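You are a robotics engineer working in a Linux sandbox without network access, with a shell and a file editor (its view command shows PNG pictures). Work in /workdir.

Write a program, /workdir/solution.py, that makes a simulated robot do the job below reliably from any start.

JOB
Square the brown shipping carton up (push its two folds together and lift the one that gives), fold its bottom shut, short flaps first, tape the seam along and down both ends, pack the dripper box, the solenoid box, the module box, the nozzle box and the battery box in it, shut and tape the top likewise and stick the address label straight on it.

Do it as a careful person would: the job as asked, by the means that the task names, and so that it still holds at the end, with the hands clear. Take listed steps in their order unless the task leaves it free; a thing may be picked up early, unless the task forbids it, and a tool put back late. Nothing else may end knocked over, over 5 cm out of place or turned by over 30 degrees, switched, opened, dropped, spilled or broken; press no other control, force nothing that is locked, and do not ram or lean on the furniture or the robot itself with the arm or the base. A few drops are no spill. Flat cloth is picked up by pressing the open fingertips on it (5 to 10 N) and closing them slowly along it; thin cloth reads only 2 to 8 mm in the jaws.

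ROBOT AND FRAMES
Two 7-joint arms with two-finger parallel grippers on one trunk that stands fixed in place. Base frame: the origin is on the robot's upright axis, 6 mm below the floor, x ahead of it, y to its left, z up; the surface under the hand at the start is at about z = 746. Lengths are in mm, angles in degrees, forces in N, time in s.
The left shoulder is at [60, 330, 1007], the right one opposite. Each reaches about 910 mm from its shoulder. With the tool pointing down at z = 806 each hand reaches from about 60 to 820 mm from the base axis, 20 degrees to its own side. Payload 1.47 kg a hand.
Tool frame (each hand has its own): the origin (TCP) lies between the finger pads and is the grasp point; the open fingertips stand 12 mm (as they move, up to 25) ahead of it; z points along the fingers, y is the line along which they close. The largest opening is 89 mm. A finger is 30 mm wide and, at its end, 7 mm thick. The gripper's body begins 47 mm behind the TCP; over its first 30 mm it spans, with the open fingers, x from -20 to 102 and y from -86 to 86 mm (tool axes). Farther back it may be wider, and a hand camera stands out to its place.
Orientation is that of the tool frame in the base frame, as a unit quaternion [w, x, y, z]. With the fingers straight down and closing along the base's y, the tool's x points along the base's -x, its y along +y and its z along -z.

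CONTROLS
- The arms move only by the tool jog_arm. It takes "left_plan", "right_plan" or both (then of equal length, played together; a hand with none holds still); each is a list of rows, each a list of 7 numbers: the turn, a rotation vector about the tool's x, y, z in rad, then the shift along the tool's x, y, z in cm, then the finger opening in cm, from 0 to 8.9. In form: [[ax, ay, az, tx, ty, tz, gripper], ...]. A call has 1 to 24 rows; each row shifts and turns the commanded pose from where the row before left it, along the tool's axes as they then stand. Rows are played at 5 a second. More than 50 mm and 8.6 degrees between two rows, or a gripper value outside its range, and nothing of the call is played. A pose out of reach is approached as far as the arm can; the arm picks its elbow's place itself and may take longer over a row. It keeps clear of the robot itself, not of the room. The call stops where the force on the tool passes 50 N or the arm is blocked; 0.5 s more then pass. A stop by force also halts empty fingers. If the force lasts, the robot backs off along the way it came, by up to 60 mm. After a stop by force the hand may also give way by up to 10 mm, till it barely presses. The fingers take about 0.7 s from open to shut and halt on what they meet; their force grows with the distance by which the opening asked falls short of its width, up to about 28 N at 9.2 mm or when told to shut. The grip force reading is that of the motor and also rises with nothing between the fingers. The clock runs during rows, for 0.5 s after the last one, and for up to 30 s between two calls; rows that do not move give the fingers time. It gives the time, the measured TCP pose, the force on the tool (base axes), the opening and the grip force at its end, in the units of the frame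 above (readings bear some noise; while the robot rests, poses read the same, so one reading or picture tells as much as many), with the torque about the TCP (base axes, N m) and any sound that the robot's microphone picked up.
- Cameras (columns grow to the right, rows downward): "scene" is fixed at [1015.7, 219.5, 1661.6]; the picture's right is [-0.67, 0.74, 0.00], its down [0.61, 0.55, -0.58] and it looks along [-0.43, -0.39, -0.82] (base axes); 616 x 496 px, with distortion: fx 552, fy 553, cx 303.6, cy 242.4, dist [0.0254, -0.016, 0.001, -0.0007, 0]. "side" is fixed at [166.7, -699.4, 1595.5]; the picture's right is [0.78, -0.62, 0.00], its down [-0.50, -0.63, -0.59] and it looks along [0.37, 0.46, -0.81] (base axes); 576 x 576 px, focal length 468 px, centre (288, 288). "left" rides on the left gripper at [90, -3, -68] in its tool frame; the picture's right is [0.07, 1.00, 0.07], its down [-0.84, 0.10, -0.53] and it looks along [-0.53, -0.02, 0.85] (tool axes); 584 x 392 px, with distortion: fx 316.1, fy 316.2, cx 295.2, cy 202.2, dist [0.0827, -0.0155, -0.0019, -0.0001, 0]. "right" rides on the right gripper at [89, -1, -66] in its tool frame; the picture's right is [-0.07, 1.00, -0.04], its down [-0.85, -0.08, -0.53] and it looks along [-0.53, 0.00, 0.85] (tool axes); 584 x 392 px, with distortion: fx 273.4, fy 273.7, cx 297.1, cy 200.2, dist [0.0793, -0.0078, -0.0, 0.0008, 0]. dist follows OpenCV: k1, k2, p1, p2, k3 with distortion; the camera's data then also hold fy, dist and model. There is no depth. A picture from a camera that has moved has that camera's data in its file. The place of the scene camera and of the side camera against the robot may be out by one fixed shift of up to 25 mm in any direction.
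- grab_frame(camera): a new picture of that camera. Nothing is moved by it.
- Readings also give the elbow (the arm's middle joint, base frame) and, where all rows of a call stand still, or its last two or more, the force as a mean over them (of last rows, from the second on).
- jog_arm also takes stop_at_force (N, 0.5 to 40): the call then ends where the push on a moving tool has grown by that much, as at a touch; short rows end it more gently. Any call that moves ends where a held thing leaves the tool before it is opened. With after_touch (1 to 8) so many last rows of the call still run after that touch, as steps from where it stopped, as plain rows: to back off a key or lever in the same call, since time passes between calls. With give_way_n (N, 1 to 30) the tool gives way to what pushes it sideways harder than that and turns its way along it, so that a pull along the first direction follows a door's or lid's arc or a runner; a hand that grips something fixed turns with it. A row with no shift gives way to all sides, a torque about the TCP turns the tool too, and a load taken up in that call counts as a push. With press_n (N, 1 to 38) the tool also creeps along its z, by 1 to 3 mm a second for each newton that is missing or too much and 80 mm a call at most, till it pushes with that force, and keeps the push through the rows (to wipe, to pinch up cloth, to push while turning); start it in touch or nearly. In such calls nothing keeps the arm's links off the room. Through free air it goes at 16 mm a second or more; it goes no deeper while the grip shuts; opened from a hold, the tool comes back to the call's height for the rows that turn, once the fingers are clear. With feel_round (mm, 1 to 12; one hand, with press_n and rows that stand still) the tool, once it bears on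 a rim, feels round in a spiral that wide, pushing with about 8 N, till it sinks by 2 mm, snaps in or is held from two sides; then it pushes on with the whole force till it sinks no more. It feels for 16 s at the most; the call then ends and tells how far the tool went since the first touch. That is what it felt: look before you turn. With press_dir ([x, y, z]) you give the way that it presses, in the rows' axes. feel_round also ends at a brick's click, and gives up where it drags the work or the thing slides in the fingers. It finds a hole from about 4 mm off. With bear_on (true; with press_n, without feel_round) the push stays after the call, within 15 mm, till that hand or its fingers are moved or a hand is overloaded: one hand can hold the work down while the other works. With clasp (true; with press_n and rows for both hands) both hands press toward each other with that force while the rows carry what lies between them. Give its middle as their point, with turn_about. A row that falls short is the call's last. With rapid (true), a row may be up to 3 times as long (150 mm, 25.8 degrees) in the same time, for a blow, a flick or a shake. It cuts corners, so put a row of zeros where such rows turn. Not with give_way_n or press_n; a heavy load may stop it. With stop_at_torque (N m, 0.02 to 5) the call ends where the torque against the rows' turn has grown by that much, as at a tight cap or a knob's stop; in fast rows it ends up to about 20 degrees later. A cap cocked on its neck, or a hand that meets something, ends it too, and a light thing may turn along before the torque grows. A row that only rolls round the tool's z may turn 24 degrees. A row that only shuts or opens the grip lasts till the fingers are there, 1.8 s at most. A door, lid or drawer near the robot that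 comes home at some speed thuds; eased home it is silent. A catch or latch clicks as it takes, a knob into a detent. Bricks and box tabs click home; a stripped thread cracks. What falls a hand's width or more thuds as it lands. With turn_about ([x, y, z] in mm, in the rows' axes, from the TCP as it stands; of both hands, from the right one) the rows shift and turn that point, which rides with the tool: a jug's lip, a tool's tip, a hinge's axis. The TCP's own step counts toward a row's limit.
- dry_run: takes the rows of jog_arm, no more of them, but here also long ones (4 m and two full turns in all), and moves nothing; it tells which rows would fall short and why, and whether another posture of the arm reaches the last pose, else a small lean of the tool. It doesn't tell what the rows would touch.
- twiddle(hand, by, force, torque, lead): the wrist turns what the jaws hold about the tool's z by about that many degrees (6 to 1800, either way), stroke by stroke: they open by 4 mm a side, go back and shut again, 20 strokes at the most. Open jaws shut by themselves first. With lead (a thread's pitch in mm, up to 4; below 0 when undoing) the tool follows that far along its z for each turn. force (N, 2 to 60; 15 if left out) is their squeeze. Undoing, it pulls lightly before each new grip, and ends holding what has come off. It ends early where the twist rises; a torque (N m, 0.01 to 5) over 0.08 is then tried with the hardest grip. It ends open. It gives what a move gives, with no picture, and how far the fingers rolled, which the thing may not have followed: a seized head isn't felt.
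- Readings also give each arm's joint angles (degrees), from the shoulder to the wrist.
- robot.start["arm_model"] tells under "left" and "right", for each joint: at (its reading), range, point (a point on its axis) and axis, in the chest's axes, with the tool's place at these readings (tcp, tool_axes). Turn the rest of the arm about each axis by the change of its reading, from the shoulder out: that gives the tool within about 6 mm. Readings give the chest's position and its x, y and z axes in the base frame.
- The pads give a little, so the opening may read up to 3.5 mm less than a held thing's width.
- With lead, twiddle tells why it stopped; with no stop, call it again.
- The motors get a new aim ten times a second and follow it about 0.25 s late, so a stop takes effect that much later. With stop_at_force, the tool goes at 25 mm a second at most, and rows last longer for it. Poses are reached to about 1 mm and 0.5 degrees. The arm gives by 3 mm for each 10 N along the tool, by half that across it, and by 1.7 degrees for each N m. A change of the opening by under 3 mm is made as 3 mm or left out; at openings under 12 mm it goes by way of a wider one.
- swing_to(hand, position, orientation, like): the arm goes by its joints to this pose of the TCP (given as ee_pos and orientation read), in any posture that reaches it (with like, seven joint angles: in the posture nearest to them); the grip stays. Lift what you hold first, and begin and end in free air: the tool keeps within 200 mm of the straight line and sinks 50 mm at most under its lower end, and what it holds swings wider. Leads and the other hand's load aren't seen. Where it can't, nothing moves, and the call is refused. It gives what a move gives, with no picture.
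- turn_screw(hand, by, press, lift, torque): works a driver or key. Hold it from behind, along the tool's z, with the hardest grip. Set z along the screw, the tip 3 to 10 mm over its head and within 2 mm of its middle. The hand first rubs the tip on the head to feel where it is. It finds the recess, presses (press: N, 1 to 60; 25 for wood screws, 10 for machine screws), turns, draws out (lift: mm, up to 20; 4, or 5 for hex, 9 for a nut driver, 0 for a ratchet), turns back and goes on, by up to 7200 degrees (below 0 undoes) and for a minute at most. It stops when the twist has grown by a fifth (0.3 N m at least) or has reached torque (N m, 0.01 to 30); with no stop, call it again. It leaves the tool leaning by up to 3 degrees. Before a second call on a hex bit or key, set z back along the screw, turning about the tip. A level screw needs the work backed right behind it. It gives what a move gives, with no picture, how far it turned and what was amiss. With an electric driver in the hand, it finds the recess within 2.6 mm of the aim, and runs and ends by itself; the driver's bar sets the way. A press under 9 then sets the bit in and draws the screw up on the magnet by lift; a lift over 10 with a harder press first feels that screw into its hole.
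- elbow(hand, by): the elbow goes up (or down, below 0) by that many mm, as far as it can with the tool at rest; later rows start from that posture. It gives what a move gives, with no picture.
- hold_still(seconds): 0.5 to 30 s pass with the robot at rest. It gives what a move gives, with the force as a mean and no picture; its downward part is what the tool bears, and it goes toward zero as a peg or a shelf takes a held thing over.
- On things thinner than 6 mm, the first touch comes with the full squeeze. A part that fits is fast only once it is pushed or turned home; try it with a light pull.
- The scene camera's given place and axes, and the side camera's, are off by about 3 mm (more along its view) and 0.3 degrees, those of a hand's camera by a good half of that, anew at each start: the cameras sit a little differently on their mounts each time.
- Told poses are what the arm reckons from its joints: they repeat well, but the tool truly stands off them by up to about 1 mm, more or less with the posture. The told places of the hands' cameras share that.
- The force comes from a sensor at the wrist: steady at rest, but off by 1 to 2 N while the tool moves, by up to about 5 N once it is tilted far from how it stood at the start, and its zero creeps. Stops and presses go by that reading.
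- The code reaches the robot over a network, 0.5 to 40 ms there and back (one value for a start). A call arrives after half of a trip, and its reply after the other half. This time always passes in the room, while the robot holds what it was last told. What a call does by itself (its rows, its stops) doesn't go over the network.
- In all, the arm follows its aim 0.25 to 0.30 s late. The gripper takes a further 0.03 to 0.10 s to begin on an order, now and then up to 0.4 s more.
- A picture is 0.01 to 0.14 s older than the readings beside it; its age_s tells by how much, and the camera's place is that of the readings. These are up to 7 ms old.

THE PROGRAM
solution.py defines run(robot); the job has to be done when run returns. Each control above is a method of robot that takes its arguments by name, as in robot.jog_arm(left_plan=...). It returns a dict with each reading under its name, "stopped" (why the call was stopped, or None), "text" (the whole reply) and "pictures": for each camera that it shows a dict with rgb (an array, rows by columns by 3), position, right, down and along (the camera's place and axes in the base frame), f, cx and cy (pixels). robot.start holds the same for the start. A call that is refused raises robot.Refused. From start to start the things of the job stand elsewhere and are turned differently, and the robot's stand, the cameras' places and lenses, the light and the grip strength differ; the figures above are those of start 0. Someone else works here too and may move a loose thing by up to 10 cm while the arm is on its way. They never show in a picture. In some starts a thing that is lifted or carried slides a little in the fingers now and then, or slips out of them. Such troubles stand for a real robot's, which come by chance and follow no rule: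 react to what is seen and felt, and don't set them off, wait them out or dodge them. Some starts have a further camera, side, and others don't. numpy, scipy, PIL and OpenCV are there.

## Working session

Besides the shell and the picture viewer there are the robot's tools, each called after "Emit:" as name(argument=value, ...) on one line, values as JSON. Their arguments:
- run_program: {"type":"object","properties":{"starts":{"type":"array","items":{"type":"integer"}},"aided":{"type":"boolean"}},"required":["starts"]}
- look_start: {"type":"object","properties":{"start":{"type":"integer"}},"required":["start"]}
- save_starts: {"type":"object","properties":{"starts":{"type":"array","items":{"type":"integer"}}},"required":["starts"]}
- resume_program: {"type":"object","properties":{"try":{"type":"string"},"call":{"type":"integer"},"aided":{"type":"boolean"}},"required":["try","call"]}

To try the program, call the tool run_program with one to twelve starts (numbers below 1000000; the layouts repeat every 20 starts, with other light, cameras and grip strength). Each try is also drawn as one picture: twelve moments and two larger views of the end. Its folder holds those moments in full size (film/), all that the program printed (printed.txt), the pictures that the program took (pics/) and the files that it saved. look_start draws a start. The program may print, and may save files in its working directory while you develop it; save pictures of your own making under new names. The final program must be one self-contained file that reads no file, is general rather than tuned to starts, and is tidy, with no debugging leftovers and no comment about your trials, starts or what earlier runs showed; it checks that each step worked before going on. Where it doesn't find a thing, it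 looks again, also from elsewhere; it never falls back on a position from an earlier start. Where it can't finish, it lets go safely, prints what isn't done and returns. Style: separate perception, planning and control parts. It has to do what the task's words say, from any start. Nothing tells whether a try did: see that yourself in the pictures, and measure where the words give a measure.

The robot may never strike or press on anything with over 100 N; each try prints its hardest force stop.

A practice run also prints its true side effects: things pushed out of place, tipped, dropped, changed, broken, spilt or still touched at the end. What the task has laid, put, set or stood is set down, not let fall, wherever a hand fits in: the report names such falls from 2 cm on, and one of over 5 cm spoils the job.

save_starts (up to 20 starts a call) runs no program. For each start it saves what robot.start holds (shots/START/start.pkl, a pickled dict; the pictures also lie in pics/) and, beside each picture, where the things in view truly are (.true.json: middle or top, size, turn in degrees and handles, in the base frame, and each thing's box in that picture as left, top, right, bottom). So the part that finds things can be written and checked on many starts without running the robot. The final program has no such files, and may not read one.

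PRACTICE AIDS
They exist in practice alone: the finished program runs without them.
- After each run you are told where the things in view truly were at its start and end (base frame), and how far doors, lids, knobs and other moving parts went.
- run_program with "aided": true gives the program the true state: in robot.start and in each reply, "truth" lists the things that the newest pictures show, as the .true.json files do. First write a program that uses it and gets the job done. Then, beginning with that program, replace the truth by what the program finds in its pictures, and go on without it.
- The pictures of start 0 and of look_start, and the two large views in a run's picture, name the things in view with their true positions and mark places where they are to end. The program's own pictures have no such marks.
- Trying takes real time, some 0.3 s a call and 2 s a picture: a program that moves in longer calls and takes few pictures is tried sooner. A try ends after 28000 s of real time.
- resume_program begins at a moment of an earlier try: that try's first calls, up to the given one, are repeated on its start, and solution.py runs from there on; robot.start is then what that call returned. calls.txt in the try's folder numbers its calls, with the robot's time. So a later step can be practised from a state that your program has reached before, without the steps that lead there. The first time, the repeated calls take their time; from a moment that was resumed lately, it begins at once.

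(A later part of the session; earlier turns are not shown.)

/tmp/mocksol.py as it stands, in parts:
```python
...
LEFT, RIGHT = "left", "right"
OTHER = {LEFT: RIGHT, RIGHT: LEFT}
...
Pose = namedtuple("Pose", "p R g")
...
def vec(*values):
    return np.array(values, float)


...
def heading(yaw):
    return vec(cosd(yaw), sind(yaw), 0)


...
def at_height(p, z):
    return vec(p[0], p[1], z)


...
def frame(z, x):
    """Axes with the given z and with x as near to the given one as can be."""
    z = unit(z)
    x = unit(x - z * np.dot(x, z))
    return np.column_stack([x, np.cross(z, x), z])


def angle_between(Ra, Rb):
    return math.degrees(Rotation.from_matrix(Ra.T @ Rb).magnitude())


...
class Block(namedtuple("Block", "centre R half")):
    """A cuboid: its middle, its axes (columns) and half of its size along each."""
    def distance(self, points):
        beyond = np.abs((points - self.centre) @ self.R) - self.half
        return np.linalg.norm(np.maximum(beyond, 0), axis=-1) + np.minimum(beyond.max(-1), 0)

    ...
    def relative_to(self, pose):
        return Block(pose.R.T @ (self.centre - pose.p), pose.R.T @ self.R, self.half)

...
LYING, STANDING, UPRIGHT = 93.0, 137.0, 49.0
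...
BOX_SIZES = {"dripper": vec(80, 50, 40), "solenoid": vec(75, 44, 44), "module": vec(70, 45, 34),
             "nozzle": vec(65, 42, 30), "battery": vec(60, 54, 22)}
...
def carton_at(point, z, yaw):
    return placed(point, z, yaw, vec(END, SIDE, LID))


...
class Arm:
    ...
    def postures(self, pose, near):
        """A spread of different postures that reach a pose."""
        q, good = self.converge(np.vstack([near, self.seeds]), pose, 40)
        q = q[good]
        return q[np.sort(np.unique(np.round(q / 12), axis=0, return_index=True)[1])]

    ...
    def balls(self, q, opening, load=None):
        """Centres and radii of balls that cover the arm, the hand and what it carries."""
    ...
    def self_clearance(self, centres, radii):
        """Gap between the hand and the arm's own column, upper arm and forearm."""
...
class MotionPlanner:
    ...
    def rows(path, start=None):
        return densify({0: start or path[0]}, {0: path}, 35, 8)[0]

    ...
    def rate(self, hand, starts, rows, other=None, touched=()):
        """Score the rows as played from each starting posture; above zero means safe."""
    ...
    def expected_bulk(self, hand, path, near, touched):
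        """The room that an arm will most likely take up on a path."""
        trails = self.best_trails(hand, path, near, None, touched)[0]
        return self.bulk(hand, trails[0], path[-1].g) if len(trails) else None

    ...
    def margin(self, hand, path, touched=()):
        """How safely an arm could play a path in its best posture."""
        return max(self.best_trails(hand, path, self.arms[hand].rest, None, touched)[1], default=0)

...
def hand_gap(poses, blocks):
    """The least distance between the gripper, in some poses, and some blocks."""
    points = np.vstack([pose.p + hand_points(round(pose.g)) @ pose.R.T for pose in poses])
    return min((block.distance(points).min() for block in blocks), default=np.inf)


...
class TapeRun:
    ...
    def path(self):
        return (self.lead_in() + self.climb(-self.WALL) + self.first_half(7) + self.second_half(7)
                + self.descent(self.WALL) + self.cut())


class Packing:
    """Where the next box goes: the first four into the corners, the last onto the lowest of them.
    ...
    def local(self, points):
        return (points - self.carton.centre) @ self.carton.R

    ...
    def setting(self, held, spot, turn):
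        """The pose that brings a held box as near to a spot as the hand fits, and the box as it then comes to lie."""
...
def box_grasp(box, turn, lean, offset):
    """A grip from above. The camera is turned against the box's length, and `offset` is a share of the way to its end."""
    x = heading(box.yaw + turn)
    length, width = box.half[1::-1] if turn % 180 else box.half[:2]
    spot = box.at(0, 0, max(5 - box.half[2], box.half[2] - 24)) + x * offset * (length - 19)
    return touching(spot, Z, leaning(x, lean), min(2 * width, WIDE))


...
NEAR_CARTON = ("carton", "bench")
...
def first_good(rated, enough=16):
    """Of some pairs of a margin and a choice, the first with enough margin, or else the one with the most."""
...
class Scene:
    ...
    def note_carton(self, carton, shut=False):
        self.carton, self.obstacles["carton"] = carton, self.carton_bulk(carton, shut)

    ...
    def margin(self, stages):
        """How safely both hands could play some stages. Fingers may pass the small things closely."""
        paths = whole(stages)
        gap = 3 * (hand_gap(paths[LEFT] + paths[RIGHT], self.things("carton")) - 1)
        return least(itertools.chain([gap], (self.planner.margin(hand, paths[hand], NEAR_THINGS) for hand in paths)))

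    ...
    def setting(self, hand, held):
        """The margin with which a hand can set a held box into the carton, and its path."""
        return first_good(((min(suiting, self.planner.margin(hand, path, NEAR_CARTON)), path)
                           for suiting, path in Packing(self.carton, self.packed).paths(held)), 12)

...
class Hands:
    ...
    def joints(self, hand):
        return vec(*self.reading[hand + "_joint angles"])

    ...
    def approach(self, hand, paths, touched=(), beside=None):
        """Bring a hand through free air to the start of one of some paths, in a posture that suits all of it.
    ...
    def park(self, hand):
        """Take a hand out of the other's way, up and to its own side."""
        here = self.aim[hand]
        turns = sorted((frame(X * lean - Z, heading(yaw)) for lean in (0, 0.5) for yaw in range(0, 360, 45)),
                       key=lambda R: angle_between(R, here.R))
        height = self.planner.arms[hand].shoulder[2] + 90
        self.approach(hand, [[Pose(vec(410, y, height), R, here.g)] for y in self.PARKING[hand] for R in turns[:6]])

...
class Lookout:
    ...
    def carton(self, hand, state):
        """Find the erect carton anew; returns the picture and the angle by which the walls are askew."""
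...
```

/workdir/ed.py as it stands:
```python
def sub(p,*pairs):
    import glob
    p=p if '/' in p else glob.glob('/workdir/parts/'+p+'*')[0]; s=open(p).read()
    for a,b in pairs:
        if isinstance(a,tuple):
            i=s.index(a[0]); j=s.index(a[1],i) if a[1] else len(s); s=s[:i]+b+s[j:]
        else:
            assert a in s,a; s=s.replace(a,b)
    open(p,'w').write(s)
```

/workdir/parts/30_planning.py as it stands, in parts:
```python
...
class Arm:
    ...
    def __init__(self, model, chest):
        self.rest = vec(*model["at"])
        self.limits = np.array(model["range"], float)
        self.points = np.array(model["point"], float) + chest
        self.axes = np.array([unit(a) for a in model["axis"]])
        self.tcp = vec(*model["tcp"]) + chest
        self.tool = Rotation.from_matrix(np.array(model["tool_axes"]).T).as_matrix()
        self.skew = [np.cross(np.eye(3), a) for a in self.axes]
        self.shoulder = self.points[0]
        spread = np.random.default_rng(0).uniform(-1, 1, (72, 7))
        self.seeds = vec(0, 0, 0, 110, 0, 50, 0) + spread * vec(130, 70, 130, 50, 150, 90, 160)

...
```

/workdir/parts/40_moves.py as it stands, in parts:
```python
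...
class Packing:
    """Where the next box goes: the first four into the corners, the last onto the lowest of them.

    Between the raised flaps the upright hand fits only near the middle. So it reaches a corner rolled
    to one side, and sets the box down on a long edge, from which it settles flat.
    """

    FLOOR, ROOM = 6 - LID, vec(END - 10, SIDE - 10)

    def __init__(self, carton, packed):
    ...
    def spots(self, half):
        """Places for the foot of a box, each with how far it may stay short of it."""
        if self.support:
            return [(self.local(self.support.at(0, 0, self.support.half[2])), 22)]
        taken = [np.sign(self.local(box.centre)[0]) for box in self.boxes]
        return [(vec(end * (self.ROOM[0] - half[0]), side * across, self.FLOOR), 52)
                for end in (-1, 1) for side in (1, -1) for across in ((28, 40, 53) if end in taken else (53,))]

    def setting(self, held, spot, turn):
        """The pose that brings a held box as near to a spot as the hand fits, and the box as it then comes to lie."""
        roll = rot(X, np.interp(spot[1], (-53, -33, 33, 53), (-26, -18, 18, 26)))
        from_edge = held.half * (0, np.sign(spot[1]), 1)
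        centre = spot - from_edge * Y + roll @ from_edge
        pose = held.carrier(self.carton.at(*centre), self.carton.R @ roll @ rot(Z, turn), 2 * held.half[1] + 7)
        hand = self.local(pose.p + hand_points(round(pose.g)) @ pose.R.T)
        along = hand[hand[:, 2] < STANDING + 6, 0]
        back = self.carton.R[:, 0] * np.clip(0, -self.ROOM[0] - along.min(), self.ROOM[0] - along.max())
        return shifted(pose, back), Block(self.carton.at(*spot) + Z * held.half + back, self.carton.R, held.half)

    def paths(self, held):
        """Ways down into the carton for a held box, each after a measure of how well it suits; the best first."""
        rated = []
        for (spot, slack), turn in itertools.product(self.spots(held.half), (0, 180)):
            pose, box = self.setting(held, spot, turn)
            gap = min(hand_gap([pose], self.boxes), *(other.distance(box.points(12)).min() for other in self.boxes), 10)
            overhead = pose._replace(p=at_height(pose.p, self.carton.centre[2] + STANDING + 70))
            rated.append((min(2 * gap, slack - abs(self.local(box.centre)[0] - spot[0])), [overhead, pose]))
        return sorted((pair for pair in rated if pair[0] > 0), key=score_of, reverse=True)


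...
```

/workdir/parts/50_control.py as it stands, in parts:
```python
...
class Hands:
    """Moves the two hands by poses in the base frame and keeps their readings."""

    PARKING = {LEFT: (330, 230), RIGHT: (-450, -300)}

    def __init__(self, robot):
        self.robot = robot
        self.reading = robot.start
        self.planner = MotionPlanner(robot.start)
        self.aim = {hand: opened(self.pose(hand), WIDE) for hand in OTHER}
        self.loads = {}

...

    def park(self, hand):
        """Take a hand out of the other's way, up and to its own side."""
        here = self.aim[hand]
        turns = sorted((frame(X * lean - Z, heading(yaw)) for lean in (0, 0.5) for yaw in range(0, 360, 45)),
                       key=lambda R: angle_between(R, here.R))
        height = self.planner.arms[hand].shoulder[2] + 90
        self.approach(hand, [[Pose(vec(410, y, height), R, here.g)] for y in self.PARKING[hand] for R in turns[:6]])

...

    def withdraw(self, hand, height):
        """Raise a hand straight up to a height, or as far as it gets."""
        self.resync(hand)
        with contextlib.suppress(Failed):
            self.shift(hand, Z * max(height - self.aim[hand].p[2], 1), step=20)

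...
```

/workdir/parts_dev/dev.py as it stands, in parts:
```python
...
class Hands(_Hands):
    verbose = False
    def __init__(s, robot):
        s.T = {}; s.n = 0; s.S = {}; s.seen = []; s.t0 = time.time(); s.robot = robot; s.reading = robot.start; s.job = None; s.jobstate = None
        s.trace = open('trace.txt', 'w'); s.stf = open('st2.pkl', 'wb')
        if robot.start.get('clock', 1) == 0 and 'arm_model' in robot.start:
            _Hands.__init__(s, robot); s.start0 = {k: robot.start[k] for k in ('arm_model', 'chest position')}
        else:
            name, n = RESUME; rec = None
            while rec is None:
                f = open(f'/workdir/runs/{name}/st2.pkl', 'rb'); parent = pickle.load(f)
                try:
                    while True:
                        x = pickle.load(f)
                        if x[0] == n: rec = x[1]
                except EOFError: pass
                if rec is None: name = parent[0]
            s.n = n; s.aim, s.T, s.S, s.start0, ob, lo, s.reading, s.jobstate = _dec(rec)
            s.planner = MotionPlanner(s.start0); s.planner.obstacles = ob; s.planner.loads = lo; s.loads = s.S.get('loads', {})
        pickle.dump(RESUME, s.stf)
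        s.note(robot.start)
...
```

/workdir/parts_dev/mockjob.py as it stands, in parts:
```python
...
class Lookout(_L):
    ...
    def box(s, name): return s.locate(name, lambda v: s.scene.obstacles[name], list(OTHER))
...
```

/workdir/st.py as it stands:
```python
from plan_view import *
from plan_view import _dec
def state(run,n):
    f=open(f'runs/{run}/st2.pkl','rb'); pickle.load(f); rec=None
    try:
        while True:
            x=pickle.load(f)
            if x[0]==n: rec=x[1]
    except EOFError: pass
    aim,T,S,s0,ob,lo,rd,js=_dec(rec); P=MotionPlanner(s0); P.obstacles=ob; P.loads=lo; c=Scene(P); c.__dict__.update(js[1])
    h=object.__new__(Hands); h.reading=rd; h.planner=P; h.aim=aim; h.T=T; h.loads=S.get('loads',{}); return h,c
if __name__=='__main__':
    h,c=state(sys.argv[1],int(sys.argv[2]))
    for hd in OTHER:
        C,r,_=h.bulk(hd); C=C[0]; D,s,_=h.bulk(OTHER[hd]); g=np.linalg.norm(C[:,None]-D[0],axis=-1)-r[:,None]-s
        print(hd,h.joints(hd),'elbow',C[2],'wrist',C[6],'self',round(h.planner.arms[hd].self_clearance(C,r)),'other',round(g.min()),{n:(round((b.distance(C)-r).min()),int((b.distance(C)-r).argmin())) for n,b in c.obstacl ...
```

```bash
cd /workdir && python3 - <<'E'
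from ed import sub
sub('45',(('            shaft = [Packing','            yield first_good((later.margin(LEFT'),''))
E
time N=3 ./mk $(seq 0 19)
```

```text
--- 0 == #301 cpu14 stick the label on  S  16 ([480, -225], -85) 1s; U 19 ([480, -225], -85) 1s; l-64,51; l29,50; room for the m 11 [] 0s; r-58,-28; way to take th 5 [] 0s; room for the n 5 [] 0s; r25,-54; r25,-56;
--- 1 == #69 cpu5 fold the bottom shut  room to square 26 ([460, -286], -102) 1s; S  17 ([420, -225], -80) 1s;
#80 NOWAY right present_gun <lambda> 1 now [  83.   39. -106.  158.  120.   26.  -91.] 75.0
why right -11 [  91.  -97.  -30.  133.  -81.  103. -152.] self 88 {'mast': (1, 29, 7), 'other': (-11, 29, 10, 0, 3)} slack 7 J 2 jump 19 bend 103 lost 0 / 43
EXC tape:2149 > <lambda>:2445 > lay_tape:2121 > <lambda>:2445 > present_gun:2108 > _approach:2367 > approach:1693 NoWay('the right arm finds no clear way') #80
--- 2 == #173 cpu11 pack the module box  S  23 ([480, -165], -80) 1s; U 16 ([480, -165], -80) 1s; l-62,50; l63,50; room for the m 13 [] 0s; l29,-39; way to take th 9 [] 0s;
#175 NOWAY right reach lift_box 1 now [ 33. -57. -37. 138. -35.  66. -80.] 157.0
why right -16 [ 13.  60.  66.  72. -72.  88. 117.] self 163 {'other': (-16, 0, 10, 0, 19)} slack 49 J 2 jump 2 bend 72 lost 0 / 5
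EXC pack:2197 > <lambda>:2445 > bring_in:2187 > take_box:2179 > lift_box:2155 > reach:1709 > _approach:2367 > approach:1693 NoWay('the right arm finds no clear way') #175
--- 3 == #198 cpu16 pack the module box  room to square 23 ([480, -129], -82) 1s; S  22 ([480, -165], -80) 0s; U 22 ([450, -135], -80) 5s; l-59,49; l62,48; way to take th 7 [] 1s; room for the m 7 [] 0s; l32,-51; way to get hol 0 [] 2s;
EXC pack:2197 > <lambda>:2445 > bring_in:2187 > take_box:2175 > relay:1490 > chosen:2401 > chosen:1333 Failed('there is no way to get hold of the nozzle box') #199
--- 4 == #218 cpu15 pack the module box  room to square 18 ([442, -180], -74) 1s; S  18 ([465, -165], -80) 1s; U 14 ([495, -165], -85) 4s; l-61,50; l63,49; room for the m 13 [] 0s; l30,-52; way to take th 5 [] 0s;
#220 NOWAY right reach lift_box 1 now [-93. -41.  50. 114.  30.  95. -94.] 77.0
why right -28 [-123.  -41. -175.   69.  -13.   88.  152.] self 161 {'other': (-28, 0, 10, 0, 19)} slack 0 J 3 jump 4 bend 69 lost 0 / 5
EXC pack:2197 > <lambda>:2445 > bring_in:2187 > take_box:2179 > lift_box:2155 > reach:1709 > _approach:2367 > approach:1693 NoWay('the right arm finds no clear way') #220
--- 5 == #310 cpu23 stick the label on  S  18 ([480, -165], -80) 0s; U 16 ([510, -180], -90) 10s; l-62,50; l64,49; room for the m 11 [] 0s; r-45,-52; way to take th 9 [] 0s; room for the n 9 [] 0s; r27,-28; r27,-29;
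--- 6 == #347 cpu43 stick the label on  room to square 23 ([527, -245], -83) 1s; S  26 ([480, -195], -85) 1s; U 26 ([450, -225], -85) 9s; l-62,50; way to get hol 18 [] 0s; l31,50; way to take th 7 [] 0s; room for the m 7 [] 0s; l-60,-27; way to get hol 3 [] 16s; way to take th 3 [] 0s; room for the n 3 [] 0s; l26,-53; r26,-55;
--- 7 == #378 cpu41 stick the label on  room to square 23 ([475, -229], -82) 1s; S  22 ([480, -165], -80) 0s; U 14 ([480, -195], -95) 9s; l-61,50; l64,49; r30,-52; way to get hol 5 [] 15s; way to take th 5 [] 0s; room for the n 5 [] 0s; r-44,-28; way to get hol 9 [] 0s; way to take th 9 [] 0s; room for the b 9 [] 0s; r-44,-29;
--- 8 == #202 cpu12 pack the nozzle box  S  18 ([465, -210], -85) 1s; U 15 ([450, -240], -80) 2s; l-62,50; r-63,-37; room for the m 13 [] 0s; r60,52; room for the n 13 [] 0s; r58,-28;
#204 NOWAY right reach lift_box 1 now [ -38.  -33.   16.  125.   38.   89. -119.] 92.0
why right -37 [  32.  100.  128.   69. -116.  120. -100.] self 131 {'carton': (-17, 4, 2), 'other': (-37, 0, 10, 0, 19)} slack 7 J 2 jump 3 bend 69 lost 0 / 5
EXC pack:2197 > <lambda>:2445 > bring_in:2187 > take_box:2179 > lift_box:2155 > reach:1709 > _approach:2367 > approach:1693 NoWay('the right arm finds no clear way') #204
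--- 9 == #163 cpu12 pack the solenoid box  S  22 ([465, -210], -80) 2s; U 19 ([495, -210], -85) 3s; l-60,49; l34,49; way to get hol 0 [] 8s;
EXC pack:2197 > <lambda>:2445 > bring_in:2187 > take_box:2175 > relay:1490 > chosen:2401 > chosen:1333 Failed('there is no way to get hold of the module box') #164
--- 10 == #317 cpu19 stick the label on  room to square 19 ([528, -119], -86) 1s; S  18 ([525, -165], -80) 1s; U 16 ([525, -135], -85) 2s; l-63,51; l61,50; room for the m 11 [] 0s; l-58,-28; room for the n 12 [] 0s; l41,-28; l38,-30;
--- 11 == #208 cpu48 pack the module box  room to square 28 ([523, -244], -106) 4s; S  12 ([540, -165], -80) 27s; U 16 ([525, -210], -85) 4s; l-63,50; l31,50; way to get hol 8 [] 0s; way to take th 8 [] 0s; room for the m 8 [] 0s; r-60,-27; way to get hol 0 [] 3s;
EXC pack:2197 > <lambda>:2445 > bring_in:2187 > take_box:2175 > relay:1490 > chosen:2401 > chosen:1333 Failed('there is no way to get hold of the nozzle box') #209
--- 12 == #325 cpu17 stick the label on  S  25 ([465, -210], -85) 1s; U 19 ([465, -210], -75) 4s; l-61,50; l-64,-37; way to get hol 13 [] 0s; room for the m 13 [] 0s; r62,52; room for the n 13 [] 0s; r59,-28; r57,-29;
--- 13 == #302 cpu15 stick the label on  S  22 ([480, -165], -80) 1s; U 16 ([480, -135], -85) 2s; l-64,51; l-61,-38; l59,53; room for the n 13 [] 0s; l65,-28; room for the b 11 [] 0s; r54,-30;
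--- 14 == #301 cpu12 stick the label on  S  21 ([450, -165], -80) 0s; U 22 ([450, -165], -80) 1s; l-63,51; l-60,-38; l58,53; r56,-54; r53,-56;
--- 15 == #3 cpu0 survey the bench  room to square 0 [] 1s;
EXC square:2008 > <lambda>:2445 > open_up:1992 > drag:1974 > dragging:1409 > chosen:2401 > chosen:1333 Failed('there is no room to square the carton') #4
--- 16 == #280 cpu11 stick the label on  S  19 ([465, -105], -80) 0s; U 17 ([465, -105], -80) 1s; l-62,50; l-64,-37; l61,52; room for the n 13 [] 0s; l59,-28; l56,-29;
--- 17 == #313 cpu38 stick the label on  S  18 ([480, -210], -80) 1s; U 16 ([420, -255], -85) 23s; l-61,50; r64,49; room for the m 11 [] 0s; l30,-27; way to take th 5 [] 0s; room for the n 5 [] 0s; r-43,-28; way to take th 9 [] 0s; room for the b 9 [] 0s; r-43,-29;
--- 18 == #316 cpu88 stick the label on  room to square 17 ([412, -351], -108) 13s; S  6 ([435, -315], -85) 24s; U 13 ([465, -285], -85) 37s; room to clasp  13 [] 0s; l-63,50; r-63,-37; r60,-52; r42,28; r42,29;
--- 19 == #298 cpu16 stick the label on  room to square 24 ([462, -137], -77) 1s; S  22 ([480, -165], -80) 0s; U 17 ([450, -165], -85) 2s; l-62,50; l64,49; l30,-52; way to take th 5 [] 0s; room for the n 5 [] 0s; r-43,-28; way to take th 9 [] 0s; room for the b 9 [] 0s; l-43,-29;
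real	4m23.405s
user	8m0.306s
sys	0m3.457s
```

```bash
cd /workdir && python3 - <<'E'
from ed import sub
sub('40',(('        taken = [np.sign','    def setting(self, held'),'''        taken, corner = [np.sign(self.local(box.centre)[0]) for box in self.boxes], self.ROOM[0] - half[0]
        if len(taken) == 3:
            places = itertools.product((-1, 1), (8, 22, 32, 42, 53), (corner, 40, 15))
        else:
            places = [(end, across, corner) for end in (-1, 1) for across in ((28, 40, 53) if end in taken else (53,))]
        return [(vec(end * along, side * across, self.FLOOR), 52) for end, across, along in places for side in (1, -1)]

'''),('gap = min(hand_gap([pose], self.boxes), ','gap = min(hand_gap([pose], self.boxes) + 3, '),
('the first four into the corners, the last onto the lowest of them.','three into corners, one where room is left, the last onto the lowest.'))
sub('30',('self.seeds = vec(0, 0, 0, 110, 0, 50, 0) + spread * vec(130, 70, 130, 50, 150, 90, 160)','self.seeds = np.vstack([self.rest, vec(0, 0, 0, 110, 0, 50, 0) + spread * vec(130, 70, 130, 50, 150, 90, 160)])'))
sub('50',(('    PARKING =','    def __init__'),'''    # ahead of the base, to its left, and over the shoulder
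    PARKING = {LEFT: ((410, 330, 90), (410, 230, 90), (380, 330, 330), (380, 250, 450)),
               RIGHT: ((410, -450, 90), (410, -300, 90), (280, -660, 90))}

'''),(('    def park(self','    def withdraw'),'''    def park(self, hand, beside=None):
        """Take a hand out of the other's way, up and to its own side."""
        here, level = self.aim[hand], Z * self.planner.arms[hand].shoulder
        turns = sorted((frame(X * lean - Z, heading(yaw)) for lean in (0, 0.5, 2) for yaw in range(0, 360, 45)),
                       key=lambda R: angle_between(R, here.R))
        self.approach(hand, [[Pose(level + spot, R, here.g)] for spot in self.PARKING[hand] for R in turns[:8]], (), beside)

    def reach(self, hand, paths, touched=()):
        """Like `approach`, but the other hand is idle and makes way if it has to."""
        try:
            return self.approach(hand, paths, touched)
        except NoWay:
            bulks = (self.planner.expected_bulk(hand, path, self.joints(hand), touched) for path in paths)
            self.park(OTHER[hand], next(filter(None, bulks), None))
            return self.approach(hand, paths, touched)

'''))
E
time N=3 ./mk 1 2 3 4 8 9 11 7
```

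```text
--- 1 == #327 cpu27 stick the label on  room to square 26 ([460, -286], -102) 1s; S  17 ([420, -225], -80) 1s; U 16 ([450, -255], -80) 9s; l-64,51; r-62,-37; r59,-53; r57,22; r54,23;
--- 2 == #292 cpu15 stick the label on  S  23 ([480, -165], -80) 1s; U 16 ([480, -165], -80) 1s; l-62,50; l-63,-37; l60,52; room for the n 12 [] 0s; l21,-8; l21,-9;
--- 3 == #328 cpu22 stick the label on  room to square 23 ([480, -129], -82) 1s; S  22 ([480, -165], -80) 0s; U 22 ([450, -135], -80) 6s; l-59,49; l62,48; room for the m 13 [] 0s; l32,-51; way to take th 8 [] 0s; room for the n 8 [] 0s; r-45,-31; room for the b 14 [] 0s; l-45,-32;
--- 4 == #361 cpu23 stick the label on  room to square 18 ([442, -180], -74) 1s; S  18 ([465, -165], -80) 1s; U 14 ([495, -165], -85) 4s; l-61,50; l64,49; room for the m 13 [] 0s; l30,-52; way to take th 9 [] 0s; room for the n 9 [] 0s; r-44,-53; way to take th 5 [] 0s; room for the b 5 [] 0s; l-44,-54;
--- 8 == #303 cpu17 stick the label on  S  18 ([465, -210], -85) 1s; U 15 ([450, -240], -80) 2s; l-62,50; r-63,-37; room for the m 13 [] 0s; r60,52; r21,-22; r21,-23;
--- 9 == #327 cpu21 stick the label on  S  22 ([465, -210], -80) 2s; U 19 ([495, -210], -85) 3s; l-60,49; l34,49; way to take th 8 [] 0s; room for the m 8 [] 0s; r31,-27; way to take th 5 [] 0s; room for the n 5 [] 0s; r-60,-41; way to take th 3 [] 0s; room for the b 3 [] 0s; r-41,-42;
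--- 11 == #326 cpu56 stick the label on  room to square 28 ([523, -244], -106) 4s; S  12 ([540, -165], -80) 28s; U 16 ([525, -210], -85) 5s; l-63,50; l31,50; way to take th 6 [] 0s; room for the m 6 [] 0s; r-44,-52; way to get hol 9 [] 0s; way to take th 9 [] 0s; room for the n 9 [] 0s; r26,-53; r26,-55;
--- 7 == #343 cpu29 stick the label on  room to square 23 ([475, -229], -82) 1s; S  22 ([480, -165], -80) 0s; U 14 ([480, -195], -95) 10s; l-61,50; l64,49; r30,-39; way to take th 6 [] 0s; room for the n 6 [] 0s; r-59,-42; way to get hol 19 [] 0s; r-56,-43;
real	1m51.803s
user	3m28.994s
sys	0m1.881s
```

```bash
cd /workdir && cat > /tmp/a.py <<'E'
import sys; sys.path.insert(0,'/workdir')
from st import *
h,c=state('054_start42',179); P=h.planner
for n in BOX_SIZES: del P.obstacles[n]
del P.obstacles['leaflet']
def parts(hand,path):
    arm=P.arms[hand]; st=arm.postures(path[0],arm.rest); rows=P.rows(path)
    if not len(st): return 'far'
    sc,tr=P.rate(hand,st,rows,None,NEAR_CARTON); i=sc.argmax(); q=tr[i]; C,r=arm.balls(q,50)
    o={'c':(P.obstacles['carton'].distance(C[:,:11])-r[:11]).min(),'s':arm.self_clearance(C,r).min(),'l':1.5*(np.minimum(q-arm.limits[:,0],arm.limits[:,1]-q).min()-4),'b':q[:,3].min()-32}
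    k=min(o,key=o.get); return f'{sc[i]:.0f}{k}'
for xy in ((480,-165,-80),(495,-210,-85),(450,-240,-80)):
  c.note_carton(carton_at(xy,c.level+UPRIGHT,xy[2])); pk=Packing(c.carton,{}); print(xy)
  box=Block(np.zeros(3),np.eye(3),BOX_SIZES['module']/2)
  for hand in OTHER:
    for end in (-1,1):
      for hold,turn in (((0,1),0),((-10,0),0),((12,-1),180),((5,-1),180)):
        held=box.relative_to(box_grasp(box,0,*hold)); o=[]
        for n in (53,28,-8,-28,-40,-53):
            pose,b=pk.setting(held,vec(end*67,n,pk.FLOOR),turn if end<0 else 180-turn)
            o.append(f"{n}:{parts(hand,[pose._replace(p=at_height(pose.p,c.carton.centre[2]+STANDING+70)),pose])}")
        print(' ',hand[0],hold,'u%d'%pk.local(b.centre)[0],*o)
E
python3 /tmp/a.py
```

```text
(480, -165, -80)
  l (0, 1) u-60 53:39c 28:47c -8:41b -28:33b -40:29b -53:26b
  l (-10, 0) u-64 53:48b 28:45b -8:29b -28:17b -40:10b -53:3b
  l (12, -1) u-29 53:19l 28:19b -8:far -28:far -40:far -53:far
  l (5, -1) u-16 53:18l 28:31b -8:4b -28:far -40:far -53:far
  l (0, 1) u60 53:17c 28:20b -8:far -28:far -40:far -53:far
  l (-10, 0) u64 53:5c 28:21l -8:17b -28:-4b -40:far -53:far
  l (12, -1) u29 53:24c 28:29c -8:28c -28:32c -40:29b -53:26b
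  l (5, -1) u16 53:33c 28:41c -8:34b -28:25b -40:21b -53:17b
  r (0, 1) u-60 53:27l 28:26c -8:52c -28:55l -40:53l -53:53c
  r (-10, 0) u-64 53:23s 28:30c -8:53c -28:54l -40:54c -53:52c
  r (12, -1) u-29 53:23c 28:34c -8:53c -28:54c -40:54c -53:51c
  r (5, -1) u-16 53:14c 28:30c -8:53c -28:53c -40:54c -53:54c
  r (0, 1) u60 53:12c 28:26c -8:52c -28:56c -40:55c -53:54c
  r (-10, 0) u64 53:29s 28:31c -8:55c -28:55c -40:55c -53:52c
  r (12, -1) u29 53:17c 28:28l -8:52c -28:54l -40:54l -53:51c
  r (5, -1) u16 53:21s 28:28c -8:52c -28:53l -40:53c -53:54c
(495, -210, -85)
  l (0, 1) u-61 53:34c 28:38b -8:17b -28:far -40:far -53:far
  l (-10, 0) u-64 53:36b 28:28b -8:far -28:far -40:far -53:far
  l (12, -1) u-29 53:-4b 28:far -8:far -28:far -40:far -53:far
  l (5, -1) u-16 53:18b 28:-5b -8:far -28:far -40:far -53:far
  l (0, 1) u61 53:-5b 28:far -8:far -28:far -40:far -53:far
  l (-10, 0) u64 53:5c 28:9b -8:far -28:far -40:far -53:far
  l (12, -1) u29 53:18c 28:26c -8:21b -28:2b -40:far -53:far
  l (5, -1) u16 53:28c 28:31b -8:2b -28:far -40:far -53:far
  r (0, 1) u-61 53:25c 28:26c -8:52c -28:55c -40:53c -53:53c
  r (-10, 0) u-64 53:22l 28:33c -8:54c -28:53c -40:54c -53:52c
  r (12, -1) u-29 53:19l 28:35c -8:53c -28:54c -40:54c -53:51c
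  r (5, -1) u-16 53:14c 28:29c -8:53c -28:53c -40:54c -53:53c
  r (0, 1) u61 53:12c 28:26c -8:52c -28:56c -40:55c -53:54c
  r (-10, 0) u64 53:29s 28:30c -8:55c -28:55c -40:55c -53:52c
  r (12, -1) u29 53:17s 28:29c -8:52c -28:54l -40:54l -53:51c
  r (5, -1) u16 53:22s 28:28c -8:52c -28:54l -40:54l -53:54c
(450, -240, -80)
  l (0, 1) u-61 53:39c 28:39c -8:23b -28:12b -40:5b -53:-3b
  l (-10, 0) u-64 53:33b 28:25b -8:-9b -28:far -40:far -53:far
  l (12, -1) u-29 53:far 28:far -8:far -28:far -40:far -53:far
  l (5, -1) u-16 53:9b 28:far -8:far -28:far -40:far -53:far
  l (0, 1) u60 53:far 28:far -8:far -28:far -40:far -53:far
  l (-10, 0) u64 53:8c 28:2b -8:far -28:far -40:far -53:far
  l (12, -1) u29 53:24c 28:30c -8:25b -28:17b -40:12b -53:8b
  l (5, -1) u16 53:33b 28:30b -8:11b -28:far -40:far -53:far
  r (0, 1) u-61 53:12c 28:26c -8:51c -28:53c -40:51c -53:52c
  r (-10, 0) u-64 53:20c 28:31c -8:52c -28:51c -40:52c -53:52c
  r (12, -1) u-29 53:21l 28:37c -8:53l -28:52c -40:52c -53:51c
  r (5, -1) u-16 53:17c 28:30c -8:52l -28:53c -40:53c -53:53c
  r (0, 1) u60 53:12c 28:25c -8:52c -28:55c -40:54c -53:54c
  r (-10, 0) u64 53:17c 28:29c -8:54c -28:54l -40:54c -53:52c
  r (12, -1) u29 53:26s 28:27c -8:46c -28:51c -40:52c -53:51c
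  r (5, -1) u16 53:15c 28:26c -8:49c -28:51c -40:52l -53:54c
```

```bash
cd /workdir && ls && wc -l parts/*.py parts_dev/*.py
```

```text
__pycache__
b
ed.py
hist.py
lib.py
m
mk
mkscenes.py
mkscenes2.py
mock.py
mont.py
ortho.py
ov.py
p
parts
parts_dev
pics
plan_view.py
runs
scenes
shots
solution.py
src
st.py
start0
t_arm.py
t_carton.py
t_held.py
t_survey.py
tr.py
v
   224 parts/10_geometry.py
    97 parts/20_perception.py
   210 parts/22_things.py
   151 parts/24_carton.py
   221 parts/30_planning.py
   402 parts/40_moves.py
   188 parts/45_scene.py
   246 parts/50_control.py
   159 parts/55_lookout.py
   350 parts/60_job.py
    15 parts/70_run.py
    26 parts_dev/aided.py
   121 parts_dev/dev.py
    44 parts_dev/main.py
    21 parts_dev/mockjob.py
    10 parts_dev/s1.py
    57 parts_dev/x1.py
     6 parts_dev/x10.py
    10 parts_dev/x2.py
    17 parts_dev/x3.py
    25 parts_dev/x4.py
    18 parts_dev/x5.py
    19 parts_dev/x6.py
    27 parts_dev/x7.py
     5 parts_dev/x8.py
    41 parts_dev/x9.py
  2710 total
```

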